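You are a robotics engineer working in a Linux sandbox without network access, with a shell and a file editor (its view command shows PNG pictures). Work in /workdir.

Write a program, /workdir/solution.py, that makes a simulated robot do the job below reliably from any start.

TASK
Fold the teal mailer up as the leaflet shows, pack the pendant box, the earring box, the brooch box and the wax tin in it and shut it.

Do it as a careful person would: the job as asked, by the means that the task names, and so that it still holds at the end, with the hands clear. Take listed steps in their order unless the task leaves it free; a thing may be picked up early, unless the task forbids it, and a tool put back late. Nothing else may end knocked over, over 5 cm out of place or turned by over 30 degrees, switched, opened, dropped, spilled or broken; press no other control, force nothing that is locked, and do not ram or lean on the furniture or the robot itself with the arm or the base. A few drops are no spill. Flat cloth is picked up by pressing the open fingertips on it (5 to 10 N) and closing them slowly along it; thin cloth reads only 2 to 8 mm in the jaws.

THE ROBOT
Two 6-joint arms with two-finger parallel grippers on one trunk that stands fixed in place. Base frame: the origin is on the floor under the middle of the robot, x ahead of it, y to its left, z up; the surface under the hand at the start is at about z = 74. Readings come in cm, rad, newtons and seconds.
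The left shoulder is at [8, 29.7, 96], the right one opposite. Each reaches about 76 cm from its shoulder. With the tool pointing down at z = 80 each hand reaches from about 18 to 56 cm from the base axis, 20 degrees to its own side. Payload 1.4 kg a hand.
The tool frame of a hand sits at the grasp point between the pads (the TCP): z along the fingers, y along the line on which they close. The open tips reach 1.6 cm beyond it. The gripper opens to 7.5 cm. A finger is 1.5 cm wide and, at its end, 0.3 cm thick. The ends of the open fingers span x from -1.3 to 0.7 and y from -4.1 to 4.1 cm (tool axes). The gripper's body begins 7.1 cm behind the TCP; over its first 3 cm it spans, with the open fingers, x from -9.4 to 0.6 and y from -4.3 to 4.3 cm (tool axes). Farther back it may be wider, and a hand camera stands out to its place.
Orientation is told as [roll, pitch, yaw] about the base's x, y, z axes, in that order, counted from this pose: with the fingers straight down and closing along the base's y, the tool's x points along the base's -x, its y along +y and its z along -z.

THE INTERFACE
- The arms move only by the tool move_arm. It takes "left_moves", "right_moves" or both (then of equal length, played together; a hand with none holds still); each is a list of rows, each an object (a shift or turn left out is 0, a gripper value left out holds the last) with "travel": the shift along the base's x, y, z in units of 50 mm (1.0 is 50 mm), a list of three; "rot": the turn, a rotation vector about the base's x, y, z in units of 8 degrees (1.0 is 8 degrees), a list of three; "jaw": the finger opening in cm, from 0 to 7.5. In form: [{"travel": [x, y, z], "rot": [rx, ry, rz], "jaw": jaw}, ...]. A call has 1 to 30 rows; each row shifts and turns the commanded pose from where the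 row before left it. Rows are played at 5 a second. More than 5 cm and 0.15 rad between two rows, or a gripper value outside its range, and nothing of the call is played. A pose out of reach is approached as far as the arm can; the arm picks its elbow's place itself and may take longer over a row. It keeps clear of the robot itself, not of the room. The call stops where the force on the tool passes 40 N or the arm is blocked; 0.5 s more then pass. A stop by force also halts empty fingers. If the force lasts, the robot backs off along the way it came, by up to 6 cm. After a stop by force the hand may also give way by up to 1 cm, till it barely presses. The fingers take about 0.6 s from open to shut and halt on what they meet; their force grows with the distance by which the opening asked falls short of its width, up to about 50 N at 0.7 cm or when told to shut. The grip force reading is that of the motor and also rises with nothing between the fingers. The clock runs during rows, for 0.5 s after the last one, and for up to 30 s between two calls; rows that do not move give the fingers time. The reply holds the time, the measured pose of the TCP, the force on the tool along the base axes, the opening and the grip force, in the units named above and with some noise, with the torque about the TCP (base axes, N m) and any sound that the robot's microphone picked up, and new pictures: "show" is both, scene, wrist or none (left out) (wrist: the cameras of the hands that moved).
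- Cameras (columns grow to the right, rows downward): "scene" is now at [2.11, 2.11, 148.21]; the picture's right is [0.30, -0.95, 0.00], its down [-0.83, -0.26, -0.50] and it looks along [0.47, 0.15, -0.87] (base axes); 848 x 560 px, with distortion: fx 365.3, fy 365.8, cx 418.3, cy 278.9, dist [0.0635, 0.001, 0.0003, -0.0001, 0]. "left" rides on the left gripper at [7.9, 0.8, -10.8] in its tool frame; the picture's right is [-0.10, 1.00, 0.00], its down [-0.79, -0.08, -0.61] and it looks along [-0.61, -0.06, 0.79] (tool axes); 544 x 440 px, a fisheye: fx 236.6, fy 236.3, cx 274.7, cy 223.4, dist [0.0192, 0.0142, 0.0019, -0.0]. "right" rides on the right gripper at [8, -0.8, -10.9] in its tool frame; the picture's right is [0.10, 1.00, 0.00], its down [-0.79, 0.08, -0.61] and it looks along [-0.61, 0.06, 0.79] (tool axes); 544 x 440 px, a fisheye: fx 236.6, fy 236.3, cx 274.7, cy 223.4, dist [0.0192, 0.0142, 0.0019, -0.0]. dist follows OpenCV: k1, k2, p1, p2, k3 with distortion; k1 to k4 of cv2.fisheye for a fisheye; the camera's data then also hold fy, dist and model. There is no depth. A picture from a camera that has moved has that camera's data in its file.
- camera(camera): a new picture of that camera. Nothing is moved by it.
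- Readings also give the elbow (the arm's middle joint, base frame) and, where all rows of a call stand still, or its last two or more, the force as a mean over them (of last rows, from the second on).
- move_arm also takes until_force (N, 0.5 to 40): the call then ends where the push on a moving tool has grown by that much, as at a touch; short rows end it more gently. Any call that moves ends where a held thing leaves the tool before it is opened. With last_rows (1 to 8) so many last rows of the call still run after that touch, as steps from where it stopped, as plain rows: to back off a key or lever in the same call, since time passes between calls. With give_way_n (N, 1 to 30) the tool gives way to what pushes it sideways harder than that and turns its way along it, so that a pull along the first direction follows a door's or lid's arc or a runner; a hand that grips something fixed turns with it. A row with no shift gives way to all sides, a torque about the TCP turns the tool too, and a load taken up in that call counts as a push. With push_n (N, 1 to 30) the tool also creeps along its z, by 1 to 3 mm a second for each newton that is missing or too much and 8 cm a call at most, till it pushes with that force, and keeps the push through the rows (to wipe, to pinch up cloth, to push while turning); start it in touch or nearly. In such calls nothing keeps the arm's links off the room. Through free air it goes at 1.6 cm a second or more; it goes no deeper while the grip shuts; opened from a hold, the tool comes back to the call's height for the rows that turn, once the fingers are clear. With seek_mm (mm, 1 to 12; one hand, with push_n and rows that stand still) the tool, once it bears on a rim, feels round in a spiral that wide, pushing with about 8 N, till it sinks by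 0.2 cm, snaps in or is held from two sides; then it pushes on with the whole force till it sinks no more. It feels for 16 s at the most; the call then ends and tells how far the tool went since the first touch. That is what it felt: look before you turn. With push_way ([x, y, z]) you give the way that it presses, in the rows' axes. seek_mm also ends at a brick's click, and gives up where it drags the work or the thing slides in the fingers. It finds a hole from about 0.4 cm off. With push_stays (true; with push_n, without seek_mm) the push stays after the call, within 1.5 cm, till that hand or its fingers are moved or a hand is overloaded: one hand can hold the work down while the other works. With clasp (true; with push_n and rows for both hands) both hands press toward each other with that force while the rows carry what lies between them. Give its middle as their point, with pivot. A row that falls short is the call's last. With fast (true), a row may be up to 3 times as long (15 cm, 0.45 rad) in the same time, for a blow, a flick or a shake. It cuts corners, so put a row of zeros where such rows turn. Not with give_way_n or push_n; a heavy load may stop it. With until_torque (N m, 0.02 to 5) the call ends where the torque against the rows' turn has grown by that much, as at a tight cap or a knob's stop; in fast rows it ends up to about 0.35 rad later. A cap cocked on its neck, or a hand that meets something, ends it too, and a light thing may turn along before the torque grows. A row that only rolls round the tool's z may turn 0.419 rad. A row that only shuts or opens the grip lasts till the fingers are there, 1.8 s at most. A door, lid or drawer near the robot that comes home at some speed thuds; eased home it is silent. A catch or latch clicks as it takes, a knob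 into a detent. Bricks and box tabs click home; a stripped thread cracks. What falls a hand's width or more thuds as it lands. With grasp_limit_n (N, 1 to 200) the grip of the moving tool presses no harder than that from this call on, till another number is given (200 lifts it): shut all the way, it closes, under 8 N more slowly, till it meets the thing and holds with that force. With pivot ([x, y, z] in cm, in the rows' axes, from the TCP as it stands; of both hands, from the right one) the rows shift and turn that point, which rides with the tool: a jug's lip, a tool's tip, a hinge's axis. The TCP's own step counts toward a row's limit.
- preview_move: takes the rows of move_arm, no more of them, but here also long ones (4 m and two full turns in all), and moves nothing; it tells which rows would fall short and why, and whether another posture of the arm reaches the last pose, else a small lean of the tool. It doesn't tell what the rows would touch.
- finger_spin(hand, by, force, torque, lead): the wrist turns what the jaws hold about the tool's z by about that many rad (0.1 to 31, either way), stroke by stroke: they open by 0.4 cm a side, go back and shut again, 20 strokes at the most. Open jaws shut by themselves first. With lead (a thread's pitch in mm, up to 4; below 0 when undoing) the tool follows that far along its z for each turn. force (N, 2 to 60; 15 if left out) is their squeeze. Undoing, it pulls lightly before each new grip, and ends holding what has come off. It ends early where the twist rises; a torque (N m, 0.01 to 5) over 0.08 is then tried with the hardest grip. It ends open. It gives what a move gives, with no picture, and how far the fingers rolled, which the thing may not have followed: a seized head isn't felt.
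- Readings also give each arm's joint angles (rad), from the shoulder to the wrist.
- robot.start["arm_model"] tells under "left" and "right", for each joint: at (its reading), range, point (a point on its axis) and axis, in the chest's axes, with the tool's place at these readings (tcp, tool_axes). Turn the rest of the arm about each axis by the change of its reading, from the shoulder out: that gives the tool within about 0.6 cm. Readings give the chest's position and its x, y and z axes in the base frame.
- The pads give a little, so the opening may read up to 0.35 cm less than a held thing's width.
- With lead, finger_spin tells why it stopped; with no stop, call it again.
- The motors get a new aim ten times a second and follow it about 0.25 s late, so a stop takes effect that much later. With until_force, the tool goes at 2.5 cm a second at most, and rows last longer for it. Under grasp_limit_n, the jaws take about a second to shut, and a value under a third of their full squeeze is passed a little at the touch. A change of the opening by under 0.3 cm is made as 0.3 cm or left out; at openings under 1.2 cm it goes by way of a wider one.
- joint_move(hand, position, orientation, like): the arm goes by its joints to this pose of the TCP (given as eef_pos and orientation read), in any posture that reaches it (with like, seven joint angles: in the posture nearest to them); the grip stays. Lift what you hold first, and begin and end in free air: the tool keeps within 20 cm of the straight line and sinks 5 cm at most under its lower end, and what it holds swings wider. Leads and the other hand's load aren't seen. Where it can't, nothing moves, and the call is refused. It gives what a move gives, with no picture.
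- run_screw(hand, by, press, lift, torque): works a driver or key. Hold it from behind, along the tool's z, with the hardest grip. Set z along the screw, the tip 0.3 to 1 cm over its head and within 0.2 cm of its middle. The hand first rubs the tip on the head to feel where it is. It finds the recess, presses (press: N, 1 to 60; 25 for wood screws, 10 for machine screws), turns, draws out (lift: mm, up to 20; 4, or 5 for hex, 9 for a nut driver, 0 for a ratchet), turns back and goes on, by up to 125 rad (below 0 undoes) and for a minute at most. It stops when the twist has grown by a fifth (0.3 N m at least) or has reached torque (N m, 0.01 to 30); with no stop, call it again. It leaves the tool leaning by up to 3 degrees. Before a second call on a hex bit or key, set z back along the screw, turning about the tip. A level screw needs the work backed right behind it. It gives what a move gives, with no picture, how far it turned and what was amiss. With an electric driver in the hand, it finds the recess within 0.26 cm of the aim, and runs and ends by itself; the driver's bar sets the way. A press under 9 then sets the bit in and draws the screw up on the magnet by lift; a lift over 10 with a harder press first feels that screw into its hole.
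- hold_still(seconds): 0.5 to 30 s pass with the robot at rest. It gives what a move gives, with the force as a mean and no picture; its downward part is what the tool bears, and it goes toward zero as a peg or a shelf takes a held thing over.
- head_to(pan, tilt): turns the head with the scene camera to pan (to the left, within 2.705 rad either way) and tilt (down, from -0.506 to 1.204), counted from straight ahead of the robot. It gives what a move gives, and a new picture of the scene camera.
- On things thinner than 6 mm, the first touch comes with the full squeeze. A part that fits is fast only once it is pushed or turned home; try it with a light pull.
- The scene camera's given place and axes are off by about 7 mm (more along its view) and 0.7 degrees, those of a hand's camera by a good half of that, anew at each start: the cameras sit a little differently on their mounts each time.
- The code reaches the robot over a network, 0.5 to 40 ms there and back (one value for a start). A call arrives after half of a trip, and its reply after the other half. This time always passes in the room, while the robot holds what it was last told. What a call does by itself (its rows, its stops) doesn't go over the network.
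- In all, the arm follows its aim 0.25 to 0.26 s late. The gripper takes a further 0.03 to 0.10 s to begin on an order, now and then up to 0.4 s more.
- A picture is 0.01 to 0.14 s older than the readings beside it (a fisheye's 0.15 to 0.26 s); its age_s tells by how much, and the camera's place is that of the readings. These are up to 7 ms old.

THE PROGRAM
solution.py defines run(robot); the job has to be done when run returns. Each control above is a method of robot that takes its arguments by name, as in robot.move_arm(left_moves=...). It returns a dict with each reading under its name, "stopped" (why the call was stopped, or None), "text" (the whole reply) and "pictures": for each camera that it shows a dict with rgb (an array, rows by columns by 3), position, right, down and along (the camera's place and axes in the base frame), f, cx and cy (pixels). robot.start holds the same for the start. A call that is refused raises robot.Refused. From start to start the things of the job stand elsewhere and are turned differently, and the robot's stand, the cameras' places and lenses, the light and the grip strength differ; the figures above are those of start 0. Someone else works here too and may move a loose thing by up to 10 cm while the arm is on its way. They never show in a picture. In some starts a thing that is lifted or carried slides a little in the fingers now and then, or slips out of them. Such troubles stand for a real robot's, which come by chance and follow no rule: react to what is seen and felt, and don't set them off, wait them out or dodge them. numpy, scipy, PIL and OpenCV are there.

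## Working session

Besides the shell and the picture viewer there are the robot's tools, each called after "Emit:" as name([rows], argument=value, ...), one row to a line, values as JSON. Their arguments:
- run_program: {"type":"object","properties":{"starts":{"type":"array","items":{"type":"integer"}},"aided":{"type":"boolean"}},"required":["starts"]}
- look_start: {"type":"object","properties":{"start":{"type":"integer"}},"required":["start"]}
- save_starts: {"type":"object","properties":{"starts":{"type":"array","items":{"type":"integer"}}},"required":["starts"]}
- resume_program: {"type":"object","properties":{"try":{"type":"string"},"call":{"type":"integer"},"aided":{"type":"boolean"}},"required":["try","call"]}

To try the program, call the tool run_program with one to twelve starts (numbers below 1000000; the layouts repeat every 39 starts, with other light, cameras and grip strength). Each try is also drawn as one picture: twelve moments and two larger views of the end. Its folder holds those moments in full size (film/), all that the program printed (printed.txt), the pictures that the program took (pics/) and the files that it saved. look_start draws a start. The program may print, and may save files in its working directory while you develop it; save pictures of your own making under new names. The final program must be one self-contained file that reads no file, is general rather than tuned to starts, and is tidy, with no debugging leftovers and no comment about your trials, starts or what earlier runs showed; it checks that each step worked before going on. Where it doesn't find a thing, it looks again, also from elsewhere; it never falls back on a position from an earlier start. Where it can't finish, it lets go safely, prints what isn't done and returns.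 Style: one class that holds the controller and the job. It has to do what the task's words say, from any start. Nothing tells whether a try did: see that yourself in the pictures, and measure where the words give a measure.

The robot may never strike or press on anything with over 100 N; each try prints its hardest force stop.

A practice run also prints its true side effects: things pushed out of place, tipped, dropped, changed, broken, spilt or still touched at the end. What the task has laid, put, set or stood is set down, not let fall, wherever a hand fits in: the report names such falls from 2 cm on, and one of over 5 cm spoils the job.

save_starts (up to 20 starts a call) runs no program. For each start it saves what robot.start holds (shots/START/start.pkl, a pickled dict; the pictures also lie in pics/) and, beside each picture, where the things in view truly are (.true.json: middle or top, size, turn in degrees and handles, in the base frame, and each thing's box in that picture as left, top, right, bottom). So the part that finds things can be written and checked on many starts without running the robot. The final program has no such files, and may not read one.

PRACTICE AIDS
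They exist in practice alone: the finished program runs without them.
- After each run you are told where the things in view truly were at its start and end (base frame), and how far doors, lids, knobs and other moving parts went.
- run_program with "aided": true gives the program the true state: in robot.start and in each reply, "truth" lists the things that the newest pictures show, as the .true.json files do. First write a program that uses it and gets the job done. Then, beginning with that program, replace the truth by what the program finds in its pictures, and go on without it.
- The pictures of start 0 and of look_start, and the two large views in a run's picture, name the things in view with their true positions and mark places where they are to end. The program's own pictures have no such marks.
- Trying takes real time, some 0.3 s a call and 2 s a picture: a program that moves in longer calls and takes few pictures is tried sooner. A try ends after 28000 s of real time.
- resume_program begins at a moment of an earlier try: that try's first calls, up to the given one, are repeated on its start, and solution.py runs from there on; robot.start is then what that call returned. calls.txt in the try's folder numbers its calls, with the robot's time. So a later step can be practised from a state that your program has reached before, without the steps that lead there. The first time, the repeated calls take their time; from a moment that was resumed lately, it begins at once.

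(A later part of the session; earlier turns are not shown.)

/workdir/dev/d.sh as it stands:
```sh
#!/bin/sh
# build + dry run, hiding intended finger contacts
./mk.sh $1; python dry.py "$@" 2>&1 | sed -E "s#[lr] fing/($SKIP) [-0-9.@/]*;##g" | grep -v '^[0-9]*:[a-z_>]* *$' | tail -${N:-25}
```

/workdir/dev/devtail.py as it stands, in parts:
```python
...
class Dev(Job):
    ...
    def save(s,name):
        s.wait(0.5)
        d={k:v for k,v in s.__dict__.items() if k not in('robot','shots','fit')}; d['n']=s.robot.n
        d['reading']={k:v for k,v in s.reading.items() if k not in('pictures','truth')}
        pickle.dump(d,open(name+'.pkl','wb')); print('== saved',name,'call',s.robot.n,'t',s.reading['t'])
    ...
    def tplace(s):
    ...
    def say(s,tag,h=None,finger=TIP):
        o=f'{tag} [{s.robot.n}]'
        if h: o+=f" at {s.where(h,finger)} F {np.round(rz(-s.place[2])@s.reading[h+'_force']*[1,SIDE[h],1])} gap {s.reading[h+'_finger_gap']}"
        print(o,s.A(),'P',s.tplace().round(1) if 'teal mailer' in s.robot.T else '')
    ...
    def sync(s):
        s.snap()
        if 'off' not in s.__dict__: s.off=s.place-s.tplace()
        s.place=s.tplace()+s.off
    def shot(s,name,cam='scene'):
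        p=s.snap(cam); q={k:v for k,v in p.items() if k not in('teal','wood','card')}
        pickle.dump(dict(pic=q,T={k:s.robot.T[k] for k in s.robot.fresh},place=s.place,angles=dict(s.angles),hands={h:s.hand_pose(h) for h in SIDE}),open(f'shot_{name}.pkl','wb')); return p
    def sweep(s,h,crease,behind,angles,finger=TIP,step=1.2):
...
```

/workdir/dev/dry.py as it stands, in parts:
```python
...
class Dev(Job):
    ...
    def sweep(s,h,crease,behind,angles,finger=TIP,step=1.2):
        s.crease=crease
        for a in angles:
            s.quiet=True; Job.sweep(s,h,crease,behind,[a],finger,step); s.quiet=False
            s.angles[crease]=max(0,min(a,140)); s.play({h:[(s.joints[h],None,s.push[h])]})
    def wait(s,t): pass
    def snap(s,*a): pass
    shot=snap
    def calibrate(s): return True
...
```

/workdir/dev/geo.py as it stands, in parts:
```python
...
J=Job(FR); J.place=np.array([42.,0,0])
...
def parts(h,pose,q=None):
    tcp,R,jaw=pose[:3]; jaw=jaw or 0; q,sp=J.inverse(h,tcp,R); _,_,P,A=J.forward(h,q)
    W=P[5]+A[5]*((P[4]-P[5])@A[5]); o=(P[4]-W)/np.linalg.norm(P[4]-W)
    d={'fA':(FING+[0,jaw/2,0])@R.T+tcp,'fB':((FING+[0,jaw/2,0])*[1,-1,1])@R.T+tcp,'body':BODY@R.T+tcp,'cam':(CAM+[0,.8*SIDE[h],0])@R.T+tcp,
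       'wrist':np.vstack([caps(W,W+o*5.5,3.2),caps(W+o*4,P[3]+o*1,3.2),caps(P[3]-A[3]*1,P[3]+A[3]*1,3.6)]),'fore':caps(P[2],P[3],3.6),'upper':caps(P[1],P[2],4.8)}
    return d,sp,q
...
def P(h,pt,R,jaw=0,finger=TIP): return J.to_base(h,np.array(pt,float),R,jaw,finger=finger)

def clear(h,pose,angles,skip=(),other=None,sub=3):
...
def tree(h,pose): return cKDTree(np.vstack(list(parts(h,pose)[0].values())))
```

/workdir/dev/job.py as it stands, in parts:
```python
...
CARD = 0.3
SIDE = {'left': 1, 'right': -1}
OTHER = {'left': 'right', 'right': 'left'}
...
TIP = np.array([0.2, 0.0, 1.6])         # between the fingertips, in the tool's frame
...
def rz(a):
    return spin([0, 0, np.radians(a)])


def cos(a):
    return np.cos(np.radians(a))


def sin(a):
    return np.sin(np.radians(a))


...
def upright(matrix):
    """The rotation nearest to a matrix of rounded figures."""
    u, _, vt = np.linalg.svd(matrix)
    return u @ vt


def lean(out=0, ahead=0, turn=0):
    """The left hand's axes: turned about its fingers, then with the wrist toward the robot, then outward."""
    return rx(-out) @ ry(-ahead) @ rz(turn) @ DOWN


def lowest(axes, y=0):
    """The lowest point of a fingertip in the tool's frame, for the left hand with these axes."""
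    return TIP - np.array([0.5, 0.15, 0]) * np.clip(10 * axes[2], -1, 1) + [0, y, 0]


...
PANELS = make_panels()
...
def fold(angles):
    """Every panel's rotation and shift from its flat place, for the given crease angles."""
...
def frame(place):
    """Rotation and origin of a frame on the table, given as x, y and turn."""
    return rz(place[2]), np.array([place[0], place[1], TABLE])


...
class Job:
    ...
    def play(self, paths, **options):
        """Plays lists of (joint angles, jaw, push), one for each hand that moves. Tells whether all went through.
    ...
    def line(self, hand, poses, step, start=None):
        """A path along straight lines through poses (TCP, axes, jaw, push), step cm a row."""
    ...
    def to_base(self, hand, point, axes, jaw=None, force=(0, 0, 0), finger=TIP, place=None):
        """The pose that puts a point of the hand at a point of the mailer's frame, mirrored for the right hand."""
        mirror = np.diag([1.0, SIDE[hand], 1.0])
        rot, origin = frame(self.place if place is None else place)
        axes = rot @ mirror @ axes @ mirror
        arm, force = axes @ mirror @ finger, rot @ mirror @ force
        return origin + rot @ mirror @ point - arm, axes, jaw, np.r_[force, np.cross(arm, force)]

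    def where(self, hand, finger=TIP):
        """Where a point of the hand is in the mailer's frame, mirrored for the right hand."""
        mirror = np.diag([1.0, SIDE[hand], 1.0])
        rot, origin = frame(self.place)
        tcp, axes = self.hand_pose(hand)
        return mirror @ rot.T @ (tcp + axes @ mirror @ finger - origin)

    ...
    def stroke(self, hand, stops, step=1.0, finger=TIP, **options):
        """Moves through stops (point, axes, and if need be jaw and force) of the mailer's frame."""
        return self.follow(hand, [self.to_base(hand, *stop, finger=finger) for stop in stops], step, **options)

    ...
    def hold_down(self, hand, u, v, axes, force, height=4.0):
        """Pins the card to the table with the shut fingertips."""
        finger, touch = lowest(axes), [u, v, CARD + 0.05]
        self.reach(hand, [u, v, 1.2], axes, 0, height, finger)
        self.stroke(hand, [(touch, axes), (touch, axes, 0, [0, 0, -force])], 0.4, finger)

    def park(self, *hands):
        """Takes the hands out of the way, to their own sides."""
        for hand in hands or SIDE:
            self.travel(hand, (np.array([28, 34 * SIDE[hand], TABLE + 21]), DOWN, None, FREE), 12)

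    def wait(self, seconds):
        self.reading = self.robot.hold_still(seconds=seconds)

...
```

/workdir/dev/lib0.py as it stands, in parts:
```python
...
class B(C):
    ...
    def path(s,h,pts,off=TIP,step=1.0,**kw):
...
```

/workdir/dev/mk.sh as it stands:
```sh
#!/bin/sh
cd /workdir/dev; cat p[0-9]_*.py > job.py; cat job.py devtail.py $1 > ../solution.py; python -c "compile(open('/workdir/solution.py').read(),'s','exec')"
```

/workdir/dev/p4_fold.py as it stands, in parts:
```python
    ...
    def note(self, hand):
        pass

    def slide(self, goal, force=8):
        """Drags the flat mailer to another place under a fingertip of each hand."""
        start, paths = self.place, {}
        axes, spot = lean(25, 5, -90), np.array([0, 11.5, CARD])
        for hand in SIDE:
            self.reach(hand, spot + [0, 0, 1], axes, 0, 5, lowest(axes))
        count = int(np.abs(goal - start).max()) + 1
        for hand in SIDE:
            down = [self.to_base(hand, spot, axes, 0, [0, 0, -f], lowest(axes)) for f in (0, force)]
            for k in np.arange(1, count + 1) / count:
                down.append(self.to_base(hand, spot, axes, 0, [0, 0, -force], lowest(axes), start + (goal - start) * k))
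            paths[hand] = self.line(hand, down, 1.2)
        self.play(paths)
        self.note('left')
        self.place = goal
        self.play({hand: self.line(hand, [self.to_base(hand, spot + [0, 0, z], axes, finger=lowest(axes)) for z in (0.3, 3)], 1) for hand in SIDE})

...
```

```bash
cd /workdir/runs/032_start33; head -22 printed.txt
```

```text
  [94] l [16.5  7.5  5.5] g7.5/1 back=6.3 lid=3.1 Rtop=1.1 Rinner=12.2 Lwing=20.9  | hold [-0.5  6.7  0. ] [-1.  3. 24.] 38.8 0.8 74.1 2.0
  [96] l [13.4  5.7 10.3] g7.5/1 back=31.1 lid=8.9  | hold [-0.5  6.7  0. ] [-2.  4. 26.] 38.8 0.8 74.3 1.0
  [98] l [ 5.2  5.6 13.3] g7.5/1 back=72.1 Lwing=18.9  | hold [-0.5  6.7  0. ] [-1.  3. 24.] 38.8 0.8 74.1 1.0
  [103] l [ 4.9  5.4 13.7] g7.5/1 lid=5.7 Router=2.0 Lwing=17.1  | hold [-1.8 11.3 -0. ] [-0.  1. 18.] 38.4 0.6 74.5 3.0
  [105] l [-4.5  5.9 10. ] g7.5/0 Router=-0.0  | hold [-1.8 11.3 -0. ] [ 1. -0. 18.] 38.4 0.6 74.1 3.0
  [107] l [-7.6  6.1  6.5] g7.5/0 lid=9.0 RbackE=-1.7  | hold [-1.8 11.3  0. ] [ 1. -0. 18.] 38.4 0.6 74.1 3.0
back [114] RfrontE=0.8 Ltop=1.1 Rtop=1.1 Linner=13.3 Rinner=12.2 Lwing=17.0 P [38.4  0.6  2.8]
  [118] l [ 0.1 11.5  0.2] g0.0/14   | hold [ 0.2 11.7  0.2] [-9.  0. 17.] 38.4 0.6 74.1 3.0
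== saved back call 123 t 202.9
  [129] l [-9.8  3.8  1.8] g0.0/13 front=29.8 back=74.9 lid=0.5  | hold [ 0.7  6.3 -0. ] [-2.  2. 24.] 39.3 0.5 74.1 1.0
  [131] l [-7.5  4.8  3.1] g0.0/13 front=46.9  | hold [1.  6.2 0. ] [-0.  2. 20.] 40.2 0.7 74.1 -4.0
  [133] l [-4.   4.6  2.6] g0.0/14 front=63.9  | hold [1.5 6.2 0. ] [ 0.  1. 18.] 41.5 0.8 74.1 -11.0
  [135] l [-2.8  4.5  1.7] g0.0/13 front=65.9  | hold [1.7 6.2 0. ] [ 1. -0. 17.] 42.1 0.7 74.1 -15.0
front [142] RfrontE=0.7 RbackE=-1.2 Ltop=0.9 Rtop=1.0 Linner=13.4 Rinner=12.2 P [ 42.    0.7 -15.2]
== saved front call 143 t 239.3
  [148] l [ 5.7 13.5  2.4] g0.0/14 LbackE=9.4  | hold [-0.5  5.3  0. ] [-1.  2. 21.] 42.0 0.7 74.1 -15.0
  [150] l [ 2.8 10.2  2.9] g0.0/13 LbackE=73.9  | hold [-0.3  5.4  0. ] [-1.  2. 24.] 42.4 0.4 74.1 -18.0
  [152] l [3.1 6.4 2.7] g0.0/13 front=36.3 back=71.6 LbackE=124.6  | hold [-0.3  5.4  0. ] [-1.  3. 23.] 42.4 0.4 74.1 -18.0
  [154] l [3.5 6.  2.7] g0.0/13 LbackE=131.9  | hold [-0.3  5.4  0. ] [-1.  2. 23.] 42.4 0.4 74.1 -18.0
  [160] l [-4.6 12.   2.3] g0.0/13 front=34.7  | hold [-0.3  5.4 -0. ] [-1.  2. 22.] 42.4 0.5 74.1 -18.0
  [162] l [-2.4  9.7  2.7] g0.0/14 LbackE=76.7  | hold [-0.3  5.4 -0. ] [-1.  2. 23.] 42.4 0.5 74.1 -18.0
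  [164] l [-3.2  6.3  2.5] g0.0/13   | hold [-0.3  5.4 -0. ] [-1.  2. 24.] 42.4 0.5 74.1 -18.0
```

View /workdir/runs/032_start33/film.png

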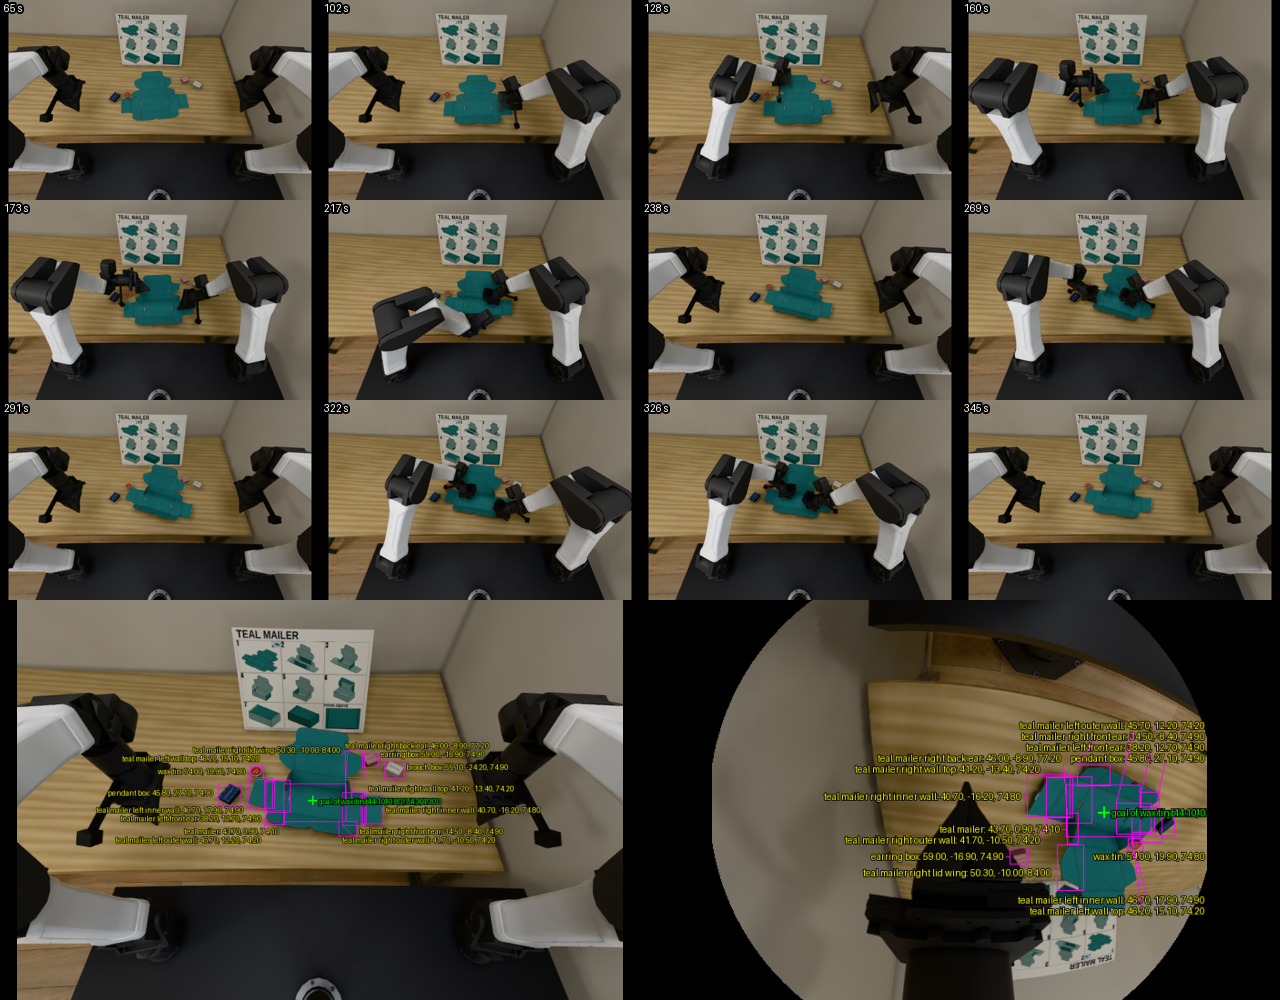

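```bash
cd /workdir/dev; python - <<'E'
s=open('p4_fold.py').read()
i=s.index("    def slide(")
s=s[:i]+'''    def slide(self, goal, force=7):
        """Drags the mailer to another place under a fingertip of each hand."""
        start, paths = self.place, {}
        axes, spot = lean(20, 5, -90), np.array([0, 11.5, CARD])
        count = int(np.abs(goal - start).max()) + 1
        places = [start + (goal - start) * k for k in np.arange(count + 1) / count]
        for hand in SIDE:
            self.reach(hand, spot + [0, 0, 1], axes, 0, 7, lowest(axes))
        for hand in SIDE:
            poses = [self.to_base(hand, spot, axes, 0, [0, 0, -f], lowest(axes)) for f in (0, force)]
            for before, place in zip(places, places[1:]):
                way = self.to_base(hand, spot, axes, place=place)[0] - self.to_base(hand, spot, axes, place=before)[0]
                way = rz(-place[2]) @ way * [1, SIDE[hand], 0] / max(np.linalg.norm(way), 0.3)
                poses.append(self.to_base(hand, spot, axes, 0, force * (0.6 * way - [0, 0, 1]), lowest(axes), place))
            poses.append(self.to_base(hand, spot, axes, 0, [0, 0, -force], lowest(axes), goal))
            paths[hand] = self.line(hand, poses, 1.2)
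        self.play(paths)
        self.place = goal
        self.note('left')
        self.play({hand: self.line(hand, [self.to_base(hand, spot + [0, 0, z], axes, finger=lowest(axes)) for z in (0.3, 3)], 1) for hand in SIDE})

    def sweep(self, hand, crease, behind, angles, finger=TIP, step=1.2):
        """Pushes a panel round its crease; behind gives the hand's stop for each angle."""
        self.stroke(hand, [behind(angle) for angle in angles], step, finger)
        self.angles[crease] = min(angles[-1], 140)

    def raise_back(self, hand):
        """Lifts the lid by its wing and folds the back wall far over, so that it stays upright."""
        def behind(angle, v=None):
            v = v or np.interp(angle, [0, 10, 25], [8.7, 8.4, 6.5])
            flat = lean(np.interp(angle, [0, 15, 60, 120, 160], [65, 78, 78, 68, 55]), np.interp(angle, [0, 60, 140], [22, 16, 5]))
            axes = flat @ rz(np.interp(angle, [0, 20, 140], [0, 12, 100]))
            return [5.15 + 11.5 * cos(angle) + 0.15 * sin(angle), v, 0.25 + 11.5 * sin(angle)], axes

        other, finger = OTHER[hand], np.array([0.6, 3.75, 1.6])
        self.hold_down(other, 0, 6, lean(35, 0, -90), 18)
        self.reach(hand, *behind(0, 13.2), 7.5, 4, finger)
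        self.sweep(hand, 'back', behind, [0, 5, 10, 17, 25, 40, 55, 70, 80], finger)
        self.sweep(hand, 'back', behind, [65, 50, 38], finger, 2)
        self.hold_down(other, -2, 11, lean(40, 10), 18, 3)
        self.sweep(hand, 'back', behind, [50, 65, 80, 95, 110, 125, 140, 150, 160], finger)
        self.wait(5)
        self.sweep(hand, 'back', behind, [148, 135, 120, 105, 90, 76], finger, 1.5)
        self.angles['back'] = 82
        self.stroke(hand, [behind(76, 15)], 2, finger)

    def raise_front(self, hand):
        """Gets under the front wall's edge and folds the wall far over, so that it stays upright."""
        def pressed(angle, force=3.3):
            reach = np.interp(angle, [0, 40, 90], [4.7, 4.5, 4.2])
            along, across = np.array([-cos(angle), 0, sin(angle)]), np.array([sin(angle), 0, cos(angle)])
            return ([-5.15, 2.5, 0.15] + reach * along - 0.3 * across, lean(12, np.interp(angle, [20, 120], [29, 48]), -90),
                    0, force * across * np.interp(angle, [8, 30, 135, 145], [0, 1, 1, 1.8]))

        axes = pressed(0)[1]
        self.hold_down(OTHER[hand], 1.2, 1, lean(38, 3, -90), 20)
        self.reach(hand, [-11.5, 2.5, 1.2], axes, 0, 4)
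        self.stroke(hand, [([-11, 2.5, 0.2], axes), ([-10, 2.5, 0.2], axes)], 0.7)
        self.sweep(hand, 'front', pressed, [8, 20, 35, 50, 65, 80, 95, 110, 125, 135, 145], step=0.8)
        self.wait(5)
        self.sweep(hand, 'front', lambda angle: pressed(angle, 0), [130, 110, 90, 70], step=1.2)
        self.angles['front'] = 82
        self.stroke(hand, [(pressed(70)[0] + [-1, 0, 3], pressed(70)[1])], 2)

    def fold_ear(self, hand, wall):
        """Folds an ear far in, so that it stays inside the side wall."""
        ear, sign = f'{hand} {wall} ear', 1 if wall == 'back' else -1
        axes = lean(46, 25, -105) if wall == 'back' else lean(42, 0, -90)
        rot, shift = fold(self.angles)[wall]

        def pressed(angle, force=1.1, reach=None):
            reach = reach or np.interp(angle, [0, 60], [3.9, 3.4])
            along, across = np.array([0, cos(angle), sin(angle)]), np.array([0, -sin(angle), cos(angle)])
            return (rot @ ([sign * 7.4, 8.5, 0.15] + reach * along - 0.3 * across) + shift, axes,
                    0, force * rot @ across * np.interp(angle, [0, 20, 135, 150], [0, 1, 1, 3]))

        self.reach(hand, *pressed(-15, 0, 7.5)[:3], 7)
        self.sweep(hand, ear, pressed, [-25, 0, 20, 40, 60, 80, 100, 120, 135, 150], step=0.8)
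        self.wait(5)
        self.sweep(hand, ear, lambda angle: pressed(angle, 0), [125, 100, 70])
        self.angles[ear] = 82
        self.stroke(hand, [(pressed(70)[0] + [0, 5, 1], axes)], 2)
'''
open('p4_fold.py','w').write(s)
s=open('devtail.py').read()
s=s.replace("        s.place=s.tplace()+s.off\n","""        s.place=s.tplace()+s.off
        for k in s.angles:
            if k in s.robot.fresh: s.angles[k]=s.robot.T[k]['now']
""")
open('devtail.py','w').write(s)
E
cat > e7.py <<'E'
def run(robot):
    j=Dev(robot,'031_start33/prised'); L,R='left','right'; j.sync()
    j.angles.update({'front':14,'left inner':13,'right inner':13,'left wing':15})
    j.raise_back(L); j.park(); j.sync(); j.say('back')
    j.slide(np.array([43.,0,0])); j.park(); j.sync(); j.say('slid'); j.save('back'); j.looky=True
    j.raise_front(L); j.park(); j.sync(); j.say('front'); j.save('front')
    for h in SIDE:
        j.hold_down(OTHER[h],0,1,lean(38,4,-90),18,8)
        j.fold_ear(h,'back')
        j.fold_ear(h,'front'); j.park(); j.sync(); j.say('ears')
    j.save('ears')
E
SKIP="xx" ./d.sh e7.py
```

```text
4:raise_back l fing/left wing -0.1@623/0; l fing/lid -0.1@624/50;
4:raise_back>hold_down l fing/lid -0.1@366/38; l fing/left wing -0.1@366/38;
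4:raise_back l fing/lid -0.1@626/50; l fing/left wing -0.1@626/65; l fing/tuck -0.0@626/140;
5:slide l body/left wing -0.1@602/82; l body/lid -0.1@602/82; l wrist/tuck 0.4@602/82; r body/lid -0.1@602/82; r body/right wing -0.1@602/82; l fing/left wing -0.0@602/82; l body/tuck 0.8@602/82;
6:raise_front>hold_down r wrist/tuck 0.1@367/82; r body/lid 1.0@367/82;
6:raise_front r body/lid 1.0@642/82; r wrist/tuck 0.1@642/82; l fing/front -0.1@643/82; LR fA/body 1.7@644/135;
6:park r body/lid 1.0@372/82; r wrist/tuck 0.1@372/82;
9:fold_ear l fing/left wing -0.1@663/0; LR fB/fA 0.5@663/135;
10:fold_ear LR fA/fA 1.5@663/135;
9:fold_ear LR fB/fA 0.5@663/135;
10:fold_ear LR fB/fB 1.5@663/135;
dry ok
```

```bash
cd /workdir/dev; sed -i 's/1.2, 1, lean(38, 3, -90)/1.2, 2, lean(42, 4, -90)/' p4_fold.py; sed -i 's/0,1,lean(38,4,-90),18,8/0,3,lean(42,4,-90),18,8/' e7.py; SKIP="left wing|lid" ./d.sh e7.py | grep -v ^5:slide
```

```text
4:raise_back   l fing/tuck -0.0@626/140;
6:raise_front>hold_down r wrist/tuck 0.4@367/82;
6:raise_front r wrist/tuck 0.4@642/82; l fing/front -0.1@643/82; LR fA/body 2.2@644/125; LR body/body 1.8@644/135;
6:park r wrist/tuck 0.4@372/82;
dry ok
```

Emit:
resume_program(try="031_start33", call=88, aided=true)

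```text
start 33: the program ran to its end; ended at 347 s after 107 calls; force stops 0; side effects: none; picture: runs/033_start33/film.png
truly, at the start (base frame, cm): teal mailer middle [42.1, 2.7, 74.1], turned -84.0 degrees; pendant box middle [45.8, 27.1, 74.9], turned -30.0 degrees; teal mailer inside top [42.5, 2.7, 74.3], turned -84.0 degrees; earring box middle [59.0, -16.9, 74.9], turned -66.0 degrees; brooch box middle [55.1, -24.2, 74.9], turned 57.0 degrees; wax tin middle [47.3, 19.7, 74.8], turned -55.0 degrees; teal mailer right front ear middle [35.5, -8.7, 74.1], turned to -0.0 degrees (shut 90.0, open 0.0); teal mailer right outer wall middle [43.2, -8.8, 74.1], turned to -0.0 degrees (shut 90.0, open 0.0); teal mailer front wall middle [34.4, 1.9, 74.1], turned to 0.0 degrees (shut 90.0, open 0.0); teal mailer right wall top middle [43.5, -11.7, 74.1], turned to -0.0 degrees (shut 90.0, open 0.0); teal mailer right inner wall middle [43.8, -14.6, 74.1], turned to -0.0 degrees (shut 90.0, open 0.0); teal mailer right back ear middle [50.8, -7.2, 74.1], turned to 0.0 degrees (shut 90.0, open 0.0); teal mailer left front ear middle [33.5, 12.6, 74.1], turned to -0.0 degrees (shut 90.0, open 0.0); teal mailer back wall middle [49.9, 3.4, 74.1], turned to -0.0 degrees (shut 90.0, open 0.0); teal mailer left outer wall middle [41.0, 14.1, 74.1], turned to -0.0 degrees (shut 90.0, open 0.0); teal mailer right lid wing middle [58.5, -5.4, 74.1], turned to 0.0 degrees (shut 90.0, open 0.0)
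truly, at the end (base frame, cm): teal mailer middle [39.7, 0.8, 74.1], turned -91.0 degrees; pendant box middle [45.8, 27.1, 74.9], turned -30.0 degrees; teal mailer inside top [40.1, 0.8, 74.3], turned -91.0 degrees; earring box middle [59.0, -16.9, 74.9], turned -66.0 degrees; brooch box middle [55.1, -24.2, 74.9], turned 57.0 degrees; wax tin middle [47.3, 19.7, 74.8], turned -55.0 degrees; teal mailer left inner wall middle [40.1, 18.1, 74.8], turned to 13.3 degrees (shut 90.0, open 0.0); teal mailer right inner wall middle [39.4, -16.5, 74.8], turned to 12.2 degrees (shut 90.0, open 0.0); teal mailer left wall top middle [40.0, 15.3, 74.2], turned to 0.9 degrees (shut 90.0, open 0.0); teal mailer right wall top middle [39.4, -13.7, 74.2], turned to 0.9 degrees (shut 90.0, open 0.0); teal mailer left front ear middle [36.0, 9.2, 77.3], turned to 93.6 degrees (shut 90.0, open 0.0); teal mailer right front ear middle [35.6, -7.5, 77.3], turned to 91.8 degrees (shut 90.0, open 0.0); teal mailer left outer wall middle [40.0, 12.3, 74.2], turned to 0.1 degrees (shut 90.0, open 0.0); teal mailer right outer wall middle [39.5, -10.7, 74.2], turned to 0.1 degrees (shut 90.0, open 0.0); teal mailer left lid wing middle [48.6, 10.1, 83.9], turned to 15.0 degrees (shut 90.0, open 0.0); teal mailer right lid wing middle [48.7, -9.0, 83.7], turned to 0.0 degrees (shut 90.0, open 0.0)
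truly, parts that move: teal mailer right front ear turns from 90 (shut) to 0 (open) degrees: -0 at the start, -16 to 157.1 on the way, 91.8 at the end; teal mailer right outer wall turns from 90 (shut) to 0 (open) degrees: -0 at the start, -0 to 2.2 on the way, 0.1 at the end; teal mailer front wall turns from 90 (shut) to 0 (open) degrees: 0 at the start, 0 to 142 on the way, 69.6 at the end; teal mailer right wall top turns from 90 (shut) to 0 (open) degrees: -0 at the start, -0 to 1.1 on the way, 0.9 at the end; teal mailer right inner wall turns from 90 (shut) to 0 (open) degrees: -0 at the start, -0 to 12.2 on the way, 12.2 at the end; teal mailer right back ear turns from 90 (shut) to 0 (open) degrees: 0 at the start, -7.7 to 150.5 on the way, 87.8 at the end; teal mailer left front ear turns from 90 (shut) to 0 (open) degrees: -0 at the start, -16 to 160.1 on the way, 93.6 at the end; teal mailer back wall turns from 90 (shut) to 0 (open) degrees: -0 at the start, -0.1 to 80.9 on the way, 64 at the end
g0.0/0 front=124.3  | hold [ 0.6  2.3 -0.2] [-1.  3. 25.] 39.6 0.7 74.1 -1.0
  [128] l [-2.3  2.7  2.7] g0.0/0 front=140.5 LfrontE=-10.4 RfrontE=-10.4  | hold [ 0.6  2.3 -0.2] [-1.  3. 26.] 39.6 0.7 74.1 -1.0
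front [135] LfrontE=-3.1 RfrontE=-3.1 Ltop=1.0 Rtop=1.0 Linner=13.3 Rinner=12.2 Lwing=15.1 P [39.7  0.8 -1.2]
== saved front call 136 t 239.6
  [141] l [ 5.  12.2  2.8] g0.0/0 front=82.4 back=80.8 RfrontE=-3.1 LbackE=31.2  | hold [-0.6  3.2  0. ] [-0.  2. 20.] 39.7 0.8 74.1 -1.0
  [143] l [2.1 9.3 2.8] g0.0/0 LfrontE=-3.1 LbackE=88.9  | hold [-0.6  3.2  0. ] [-1.  2. 22.] 39.7 0.8 74.1 -1.0
  [145] l [3.1 6.3 3. ] g0.0/0 back=70.4 LbackE=135.9  | hold [-0.6  3.2  0. ] [-1.  2. 22.] 39.7 0.8 74.1 -1.0
  [147] l [4.5 5.4 3.6] g0.0/0 back=64.2 lid=6.6 LbackE=152.8  | hold [-0.6  3.2  0. ] [-1.  2. 22.] 39.7 0.8 74.1 -1.0
  [153] l [-4.6 12.2  2.4] g0.0/0 front=94.1 LfrontE=18.0 LbackE=89.6  | hold [-0.6  3.2  0. ] [-1.  1. 22.] 39.7 0.8 74.1 -1.0
  [155] l [-2.4  9.5  2.7] g0.0/0 front=84.1 LfrontE=85.6  | hold [-0.6  3.2  0. ] [-2.  2. 22.] 39.7 0.8 74.1 -1.0
  [157] l [-3.2  6.3  2.6] g0.0/0 front=76.6 LfrontE=138.4  | hold [-0.6  3.2  0. ] [-0.  1. 23.] 39.7 0.8 74.1 -1.0
  [159] l [-4.8  5.5  2.4] g0.0/0 front=68.5 LfrontE=160.1  | hold [-0.6  3.2  0. ] [ 0.  3. 22.] 39.7 0.8 74.1 -1.0
ears [165] LfrontE=93.7 RfrontE=-3.1 Ltop=1.0 Rtop=1.0 Linner=13.3 Rinner=12.2 Lwing=15.0 P [39.7  0.8 -1.3]
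  [170] r [ 5.3 12.6  2.9] g0.0/44 back=78.4 LfrontE=93.7 RbackE=23.0  | hold [-0.6  3.1 -0. ] [-1.  3. 23.] 39.7 0.8 74.1 -1.0
  [172] r [2.3 9.3 3. ] g0.0/45 RbackE=87.0  | hold [-0.6  3.1 -0. ] [-1.  3. 25.] 39.7 0.8 74.1 -1.0
  [174] r [3.3 6.2 3. ] g0.0/45 back=70.4 RbackE=135.6  | hold [-0.6  3.1 -0. ] [-1.  2. 23.] 39.7 0.8 74.1 -1.0
  [176] r [4.6 5.4 3.6] g0.0/44 back=64.0 RbackE=150.4  | hold [-0.6  3.1 -0. ] [-0.  2. 24.] 39.7 0.8 74.1 -1.0
  [182] r [-4.3 12.3  2.5] g0.0/44 front=91.3 RfrontE=20.9 RbackE=87.8  | hold [-0.5  3.1 -0. ] [-0.  2. 24.] 39.7 0.8 74.1 -1.0
  [184] r [-2.1  9.4  2.8] g0.0/44 front=84.1 RfrontE=86.2  | hold [-0.5  3.1 -0. ] [-1.  3. 24.] 39.7 0.8 74.1 -1.0
  [186] r [-3.   6.4  2.6] g0.0/45 front=76.0 RfrontE=134.5  | hold [-0.5  3.1 -0. ] [-0.  2. 23.] 39.7 0.8 74.1 -1.0
  [188] r [-4.6  5.6  2.4] g0.0/44 front=69.5 RfrontE=156.8  | hold [-0.5  3.1 -0. ] [-1.  3. 24.] 39.7 0.8 74.1 -1.0
ears [194] LfrontE=93.6 RfrontE=91.8 Ltop=0.9 Rtop=0.9 Linner=13.3 Rinner=12.2 Lwing=15.0 P [39.7  0.8 -1.2]
== saved ears call 195 t 347.1
```

```bash
cd /workdir/runs/033_start33; head -14 printed.txt | cut -c1-170
```

```text
  [93] l [16.5  7.5  5.5] g7.5/1 back=6.0 lid=2.9 Rtop=1.1 Rinner=12.2 Lwing=21.3  | hold [-0.6  6.1  0. ] [-0.  3. 24.] 38.8 0.8 74.1 2.0
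  [94] l [13.4  5.8 10.3] g7.5/1 back=31.9 lid=8.8  | hold [-0.6  6.1  0. ] [-2.  3. 24.] 38.9 0.7 74.1 1.0
  [95] l [ 5.2  5.6 13.3] g7.5/1 back=72.6 Lwing=18.8  | hold [-0.6  6.1  0. ] [-1.  1. 24.] 38.9 0.7 74.1 1.0
  [99] l [ 4.9  5.4 13.7] g7.5/1 lid=5.6 Router=2.2 Lwing=17.2  | hold [-1.8 11.4  0. ] [ 2. -0. 18.] 38.4 0.6 74.5 2.0
  [100] l [-4.5  5.9 10. ] g7.5/1 Router=-0.0  | hold [-1.8 11.4  0. ] [ 0. -0. 18.] 38.4 0.6 74.1 2.0
  [101] l [-8.4  6.   4.6] g7.5/1 lid=24.7 RbackE=-4.8  | hold [-1.8 11.4  0. ] [ 1. -0. 18.] 38.4 0.6 74.1 2.0
back [108] RfrontE=0.9 Ltop=1.1 Rtop=1.1 Linner=13.3 Rinner=12.2 Lwing=17.0 P [38.4  0.6  2.4]
  [111]  the left forearm leant on something, up to 5 N
  [111] l [ 0.8 11.2  0.3] g0.0/0 RbackE=-1.1 Lwing=15.1  | hold [ 0.5 11.3  0.2] [ 3. -1.  7.] 39.7 0.7 74.2 -1.0
slid [115] RfrontE=0.9 Ltop=1.1 Rtop=1.0 Linner=13.3 Rinner=12.2 Lwing=15.1 P [39.6  0.7 -1.2]
== saved back call 116 t 203.3
  [122] l [-9.6  2.7  2.2] g0.0/0 front=33.7 lid=9.5  | hold [ 0.5  2.3 -0.2] [-1.  4. 25.] 39.6 0.7 74.1 -1.0
  [124] l [-6.4  2.7  4.2] g0.0/0 front=77.7  | hold [ 0.6  2.3 -0.2] [-1.  3. 26.] 39.6 0.7 74.1 -1.0
  [126] l [-3.1  2.6  3.5] g0.0/0 front=124.3  | hold [ 0.6  2.3 -0.2] [-1.  3. 25.] 39.6 0.7 74.1 -1.0
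```

```bash
cd /workdir/dev; python - <<'E'
s=open('p4_fold.py').read()
i=s.index("    def fold_ear(")
s=s[:i]+'''    def fold_ear(self, hand, wall):
        """Folds an ear far in, so that it stays inside the side wall. A low push spares the wall's own crease."""
        ear, sign = f'{hand} {wall} ear', 1 if wall == 'back' else -1
        rot, shift = fold(self.angles)[wall]

        def pressed(angle, force=1.1, reach=None):
            reach = reach or np.interp(angle, [0, 60], [3.9, 3.6])
            along, across = np.array([0, cos(angle), sin(angle)]), np.array([0, -sin(angle), cos(angle)])
            turn = np.interp(angle, [40, 130], [0, 30])
            axes = lean(42, 25, -105 - turn / 2) if wall == 'back' else lean(42, 0, -90 + turn)
            low = np.interp(angle, [60, 135], [1.6, 1.0])
            return (rot @ ([sign * (5.15 + low), 8.5, 0.15] + reach * along - 0.3 * across) + shift, axes,
                    0, force * rot @ across * np.interp(angle, [0, 20], [0, 1]))

        self.reach(hand, *pressed(-15, 0, 7.5)[:3], 7)
        self.sweep(hand, ear, pressed, [-25, 0, 20, 40, 60, 80, 100, 120, 134], step=0.8)
        self.wait(5)
        self.sweep(hand, ear, lambda angle: pressed(angle, 0), [120, 100, 65])
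        self.angles[ear] = 82
        self.stroke(hand, [(pressed(65)[0] + [0, 4, 2], pressed(65)[1])], 2)

    def roll_side(self, hand):
        """Lifts a side wall, rolls its inner wall over the ears and squeezes it until the tab clicks."""
        def pressed(total):
            outer = np.interp(total, [14, 30, 120], [0, 1, 90])
            top = np.interp(total, [14, 30, 120, 140, 210], [1, 7, 7, 19, 88])
            rot, shift = fold({'left outer': outer, 'left top': top, 'left inner': total - outer - top})['left inner']
            point = rot @ [-0.7, 19.1, -0.1] + shift
            axes = lean(np.interp(total, [14, 90, 150], [32, 38, 0]), np.interp(total, [90, 170], [15, 25]))
            gap = np.interp(total, [150, 165, 180, 200], [0, 6.0, 5.8, 9.0 - point[1]]) if total < 200 else 9.0 - point[1]
            force = rot[:, 2] * np.interp(total, [14, 30, 115, 130, 185, 215], [0, 0.8, 0.8, 1.7, 1.7, 0])
            return point + [0, gap / 2, 0], axes, gap, force

        axes = pressed(14)[1]
        self.reach(hand, [-0.7, 21.3, 1.2], axes, 0, 7)
        self.stroke(hand, [([-0.7, 20.8, 0.2], axes), ([-0.7, 19.5, 0.2], axes)], 0.7)
        self.sweep(hand, f'{hand} side', pressed, [20, 30, 45, 60, 75, 90, 105, 120, 135, 150, 153, 156, 159, 162, 165,
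                                                    180, 190, 200, 210, 220, 230, 240, 250, 260], step=0.9)
        self.stroke(hand, [pressed(268)[:2] + (0,)] * 3, grasp_limit_n=30)
        self.note(hand)
        self.angles.update({f'{hand} {name}': 90 for name in ('outer', 'top', 'inner', 'front ear', 'back ear')})
'''
s=s.replace("        self.angles[crease] = min(angles[-1], 140)\n","")
open('p4_fold.py','w').write(s)
s=open('dry.py').read()
s=s.replace("s.angles[crease]=max(0,min(a,140)); s.play(","""s.angles[crease]=max(0,min(a,140))
            if crease.endswith('side'):
                del s.angles[crease]; o=np.interp(a,[14,30,120],[0,1,90]); t=np.interp(a,[14,30,120,140,210],[1,7,7,19,88]); s.crease=h+' inner'; s.angles.update({h+' outer':o,h+' top':t,h+' inner':a-o-t})
            s.play(""")
open('dry.py','w').write(s)
E
cat > e7.py <<'E'
def run(robot):
    j=Dev(robot,'033_start33/front'); L,R='left','right'; j.sync(); j.looky=True
    j.angles.update({'front':82,'back':79,'lid':12})
    for h in SIDE:
        j.hold_down(OTHER[h],0,3,lean(42,4,-90),18,8)
        j.fold_ear(h,'back')
        j.fold_ear(h,'front'); j.park(); j.sync(); j.say('ears')
    j.save('ears')
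    j.hold_down(R,0,5.5,lean(25,4,-90),15,8)
    j.roll_side(L)
    j.park(R); j.note(L); j.save('left')
    j.roll_side(R)
    j.save('right')
E
SKIP="xx" ./d.sh e7.py
```

```text
5:hold_down r wrist/tuck 0.6@;
6:fold_ear r wrist/tuck 0.6@; l fing/left wing -0.1@664/0; l body/left wing 0.6@664/0; l body/left front ear 0.9@664/134;
7:fold_ear r wrist/tuck 0.6@663/82; l body/left wing -0.1@664/120; l body/lid -0.1@664/134;
7:park r wrist/tuck 0.6@372/82;
5:hold_down l wrist/tuck 0.9@367/82;
6:fold_ear l wrist/tuck 0.9@663/82; r body/right wing 0.4@664/0; r body/right front ear 0.9@664/134;
7:fold_ear l wrist/tuck 0.9@663/82; r body/lid -0.1@664/134; r body/right wing -0.1@664/134;
7:park l wrist/tuck 0.9@372/82;
9:hold_down r wrist/tuck -0.1@367/82;
10:roll_side r wrist/tuck -0.1@683/82; l fing/left inner -0.1@684/82; l fing/tuck -0.1@685/29; l body/tuck 1.0@685/31; LR fB/fA 1.3@685/32; l fing/left outer -0.1@687/82; l fing/left front ear -0.1@685/72; l fing/left top -0.1@687/82; l fing/left wing -0.1@685/42; LR body/fA 2.1@685/42; l body/left wing 0.6@687/82;
11:park l fing/left front ear -0.1@372/90; l fing/left back ear 0.4@372/90; l fing/left outer -0.1@372/90; l fing/left top -0.1@372/90; l fing/left wing 0.1@372/90; l body/left wing 0.6@372/90; r wrist/tuck -0.1@372/90; LR wrist/fB 2.3@372/90;
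12:roll_side l fing/left front ear -0.1@683/90; l fing/left back ear 0.4@683/90; l fing/left outer -0.1@683/90; l fing/left top -0.1@683/90; l fing/left wing 0.1@683/90; l body/left wing 0.6@683/90; r fing/right inner -0.1@684/90; l fing/left inner -0.1@685/16; r fing/tuck -0.1@685/29; r fing/right outer -0.1@687/82; r fing/right front ear -0.1@685/72; r fing/right top -0.1@687/82;
dry ok
```

```bash
cd /workdir/dev; cat > /tmp/s4.py <<'E'
import sys; sys.path.insert(0,'/workdir/dev')
from geo import *
J.place=np.array([40.,0,0])
R=lean(42,4,-90); T=tree('right',P('right',[0,3,.35],R,0,lowest(R)))
def contact(d,wall,A):
    rot,sh=fold(A)[wall]; F,O=frame(J.place); X=np.vstack([d['fA'],d['fB']]); L=((X-O)@F-sh)@rot
    r=np.hypot(L[:,1]-8.5,L[:,2]-.15); a=np.degrees(np.arctan2(L[:,2]-.15,L[:,1]-8.5)); a=np.where(a<-90,a+360,a)+np.degrees(.15/r)
    poly=PANELS[f'left {wall} ear'][3].astype(np.float32)
    ins=np.array([cv2.pointPolygonTest(poly,(float(u),float(8.5+x)),False)>=0 for u,x in zip(L[:,0],r)])
    k=np.argmax(np.where(ins,a,-99)); return np.array([a[k],r[k],abs(L[k,0])-5.15])
for wall,sign,ahs,ts in(('back',1,(15,25,35),(-120,-105,-90,20,45)),('front',-1,(-30,-20,-10,0),(-110,-90,-70,-50))):
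  res=[]
  for out in(35,42,48):
    for ah in ahs:
      for t in ts:
        R=lean(out,ah,t); a=134
        A={'back':80,'front':82,'left inner':13,'left wing':15,f'left {wall} ear':a}
        if wall=='front': A['left back ear']=82
        rot,sh=fold(A)[wall]; r=3.7
        pt=rot@[sign*6.3,8.5+r*cos(a)+.3*sin(a),.15+r*sin(a)-.3*cos(a)]+sh
        p=P('left',pt,R); c=clear('left',p,A,(f'left {wall} ear',),T)
        if c[0]>0.2: res.append((c,out,ah,t,contact(parts('left',p)[0],wall,A)))
  print(wall)
  for r in sorted(res,key=lambda r:r[-1][0])[:9]: print(*r)
E
time python /tmp/s4.py
```

```text
back
(0.6, 'B/left front ear') 48 35 20 [133.8   3.3   1.5]
(0.7, 'B/left front ear') 42 35 20 [134.1   3.3   1.5]
(0.3, 'B/left inner') 42 25 45 [134.3   4.1   1.4]
(0.3, 'B/left wing') 35 35 20 [134.5   3.3   1.5]
(0.6, 'B/left wing') 35 25 45 [134.7   4.1   1.4]
(1.4, 'B/left wing') 48 15 -120 [134.7   4.    1.5]
(1.3, 'B/left wing') 42 15 -120 [135.2   4.1   1.5]
(0.5, 'B/left front ear') 42 25 -120 [135.3   4.1   1.5]
(0.6, 'B/left wing') 48 25 20 [135.3   3.3   1.4]
front
(0.6, 'B/left inner') 48 0 -70 [135.8   4.    1.6]
(0.3, 'B/lid') 42 -10 -70 [136.1   4.    1.5]
(1.8, 'B/left inner') 42 0 -70 [136.2   4.    1.5]
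(1.0, 'LR') 35 0 -70 [136.7   4.    1.5]
(0.6, 'B/left inner') 48 0 -90 [137.4   3.8   1.6]
(1.3, 'F/left back ear') 42 -10 -90 [137.5   3.8   1.5]
(0.7, 'LR') 35 -10 -90 [138.1   4.1   3.8]
(1.3, 'F/left back ear') 42 -10 -110 [138.8   3.2   3.8]
(1.9, 'B/left inner') 42 0 -90 [138.9   3.7   3.8]
real	0m4.302s
user	0m4.314s
sys	0m0.110s
```

```bash
cd /workdir/dev; python - <<'E'
s=open('p4_fold.py').read()
s=s.replace("""            turn = np.interp(angle, [40, 130], [0, 30])
            axes = lean(42, 25, -105 - turn / 2) if wall == 'back' else lean(42, 0, -90 + turn)
""","""            late = np.interp(angle, [30, 120], [0, 1])
            axes = lean(45, 27 - 10 * late, -108 - 12 * late) if wall == 'back' else lean(42, 0, -90 + 20 * late)
""").replace("[0, 60], [3.9, 3.6]","[0, 60], [4.0, 3.7]")
s=s.replace("np.interp(total, [90, 170], [15, 25])","np.interp(total, [14, 60], [15, 30])").replace("140, 150, 160], finger)","140, 148, 154], finger)").replace("[148, 135, 120, 105, 90, 76]","[140, 125, 110, 95, 76]")
open('p4_fold.py','w').write(s)
E
cat > e7.py <<'E'
def run(robot):
    j=Dev(robot,'031_start33/prised'); L,R='left','right'; j.sync()
    j.angles.update({'front':14,'left inner':13,'right inner':13,'left wing':15}); j.chunk=30
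    j.raise_back(L); j.park(); j.sync(); j.say('back'); j.angles['back']=79
    j.raise_front(L); j.park(); j.sync(); j.say('front'); j.save('front'); j.looky=True
    for h in SIDE:
        j.hold_down(OTHER[h],0,3,lean(42,4,-90),18,8)
        j.fold_ear(h,'back')
        j.fold_ear(h,'front'); j.park(); j.sync(); j.say('ears')
    j.save('ears'); j.chunk=3
    j.hold_down(R,0,6.5,lean(25,8,-90),15,8)
    j.roll_side(L)
    j.park(R); j.note(L); j.save('left')
    j.roll_side(R)
    j.save('right')
E
SKIP="lid|left inner|right inner|left outer|right outer|left top|right top" ./d.sh e7.py
```

```text
4:raise_back l fing/left wing -0.1@622/0; 
4:raise_back>hold_down  l fing/left wing -0.1@366/38;
4:raise_back  l fing/left wing -0.1@625/65; l fing/tuck 0.4@625/140;
5:raise_front l body/plate 1.5@642/79; l wrist/plate 1.7@642/79; l fing/front -0.1@642/79; LR fA/body 2.2@643/125; LR body/body 1.8@643/135;
12:roll_side  r fing/right front ear 0.2@685/16; LR fB/fA 2.2@685/32;   l fing/left front ear -0.1@687/82;
13:park l fing/left front ear -0.1@372/90;   r fing/right front ear 0.2@372/90;
14:roll_side l fing/left front ear -0.1@683/90;       r fing/right front ear -0.1@687/82;
dry ok
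```

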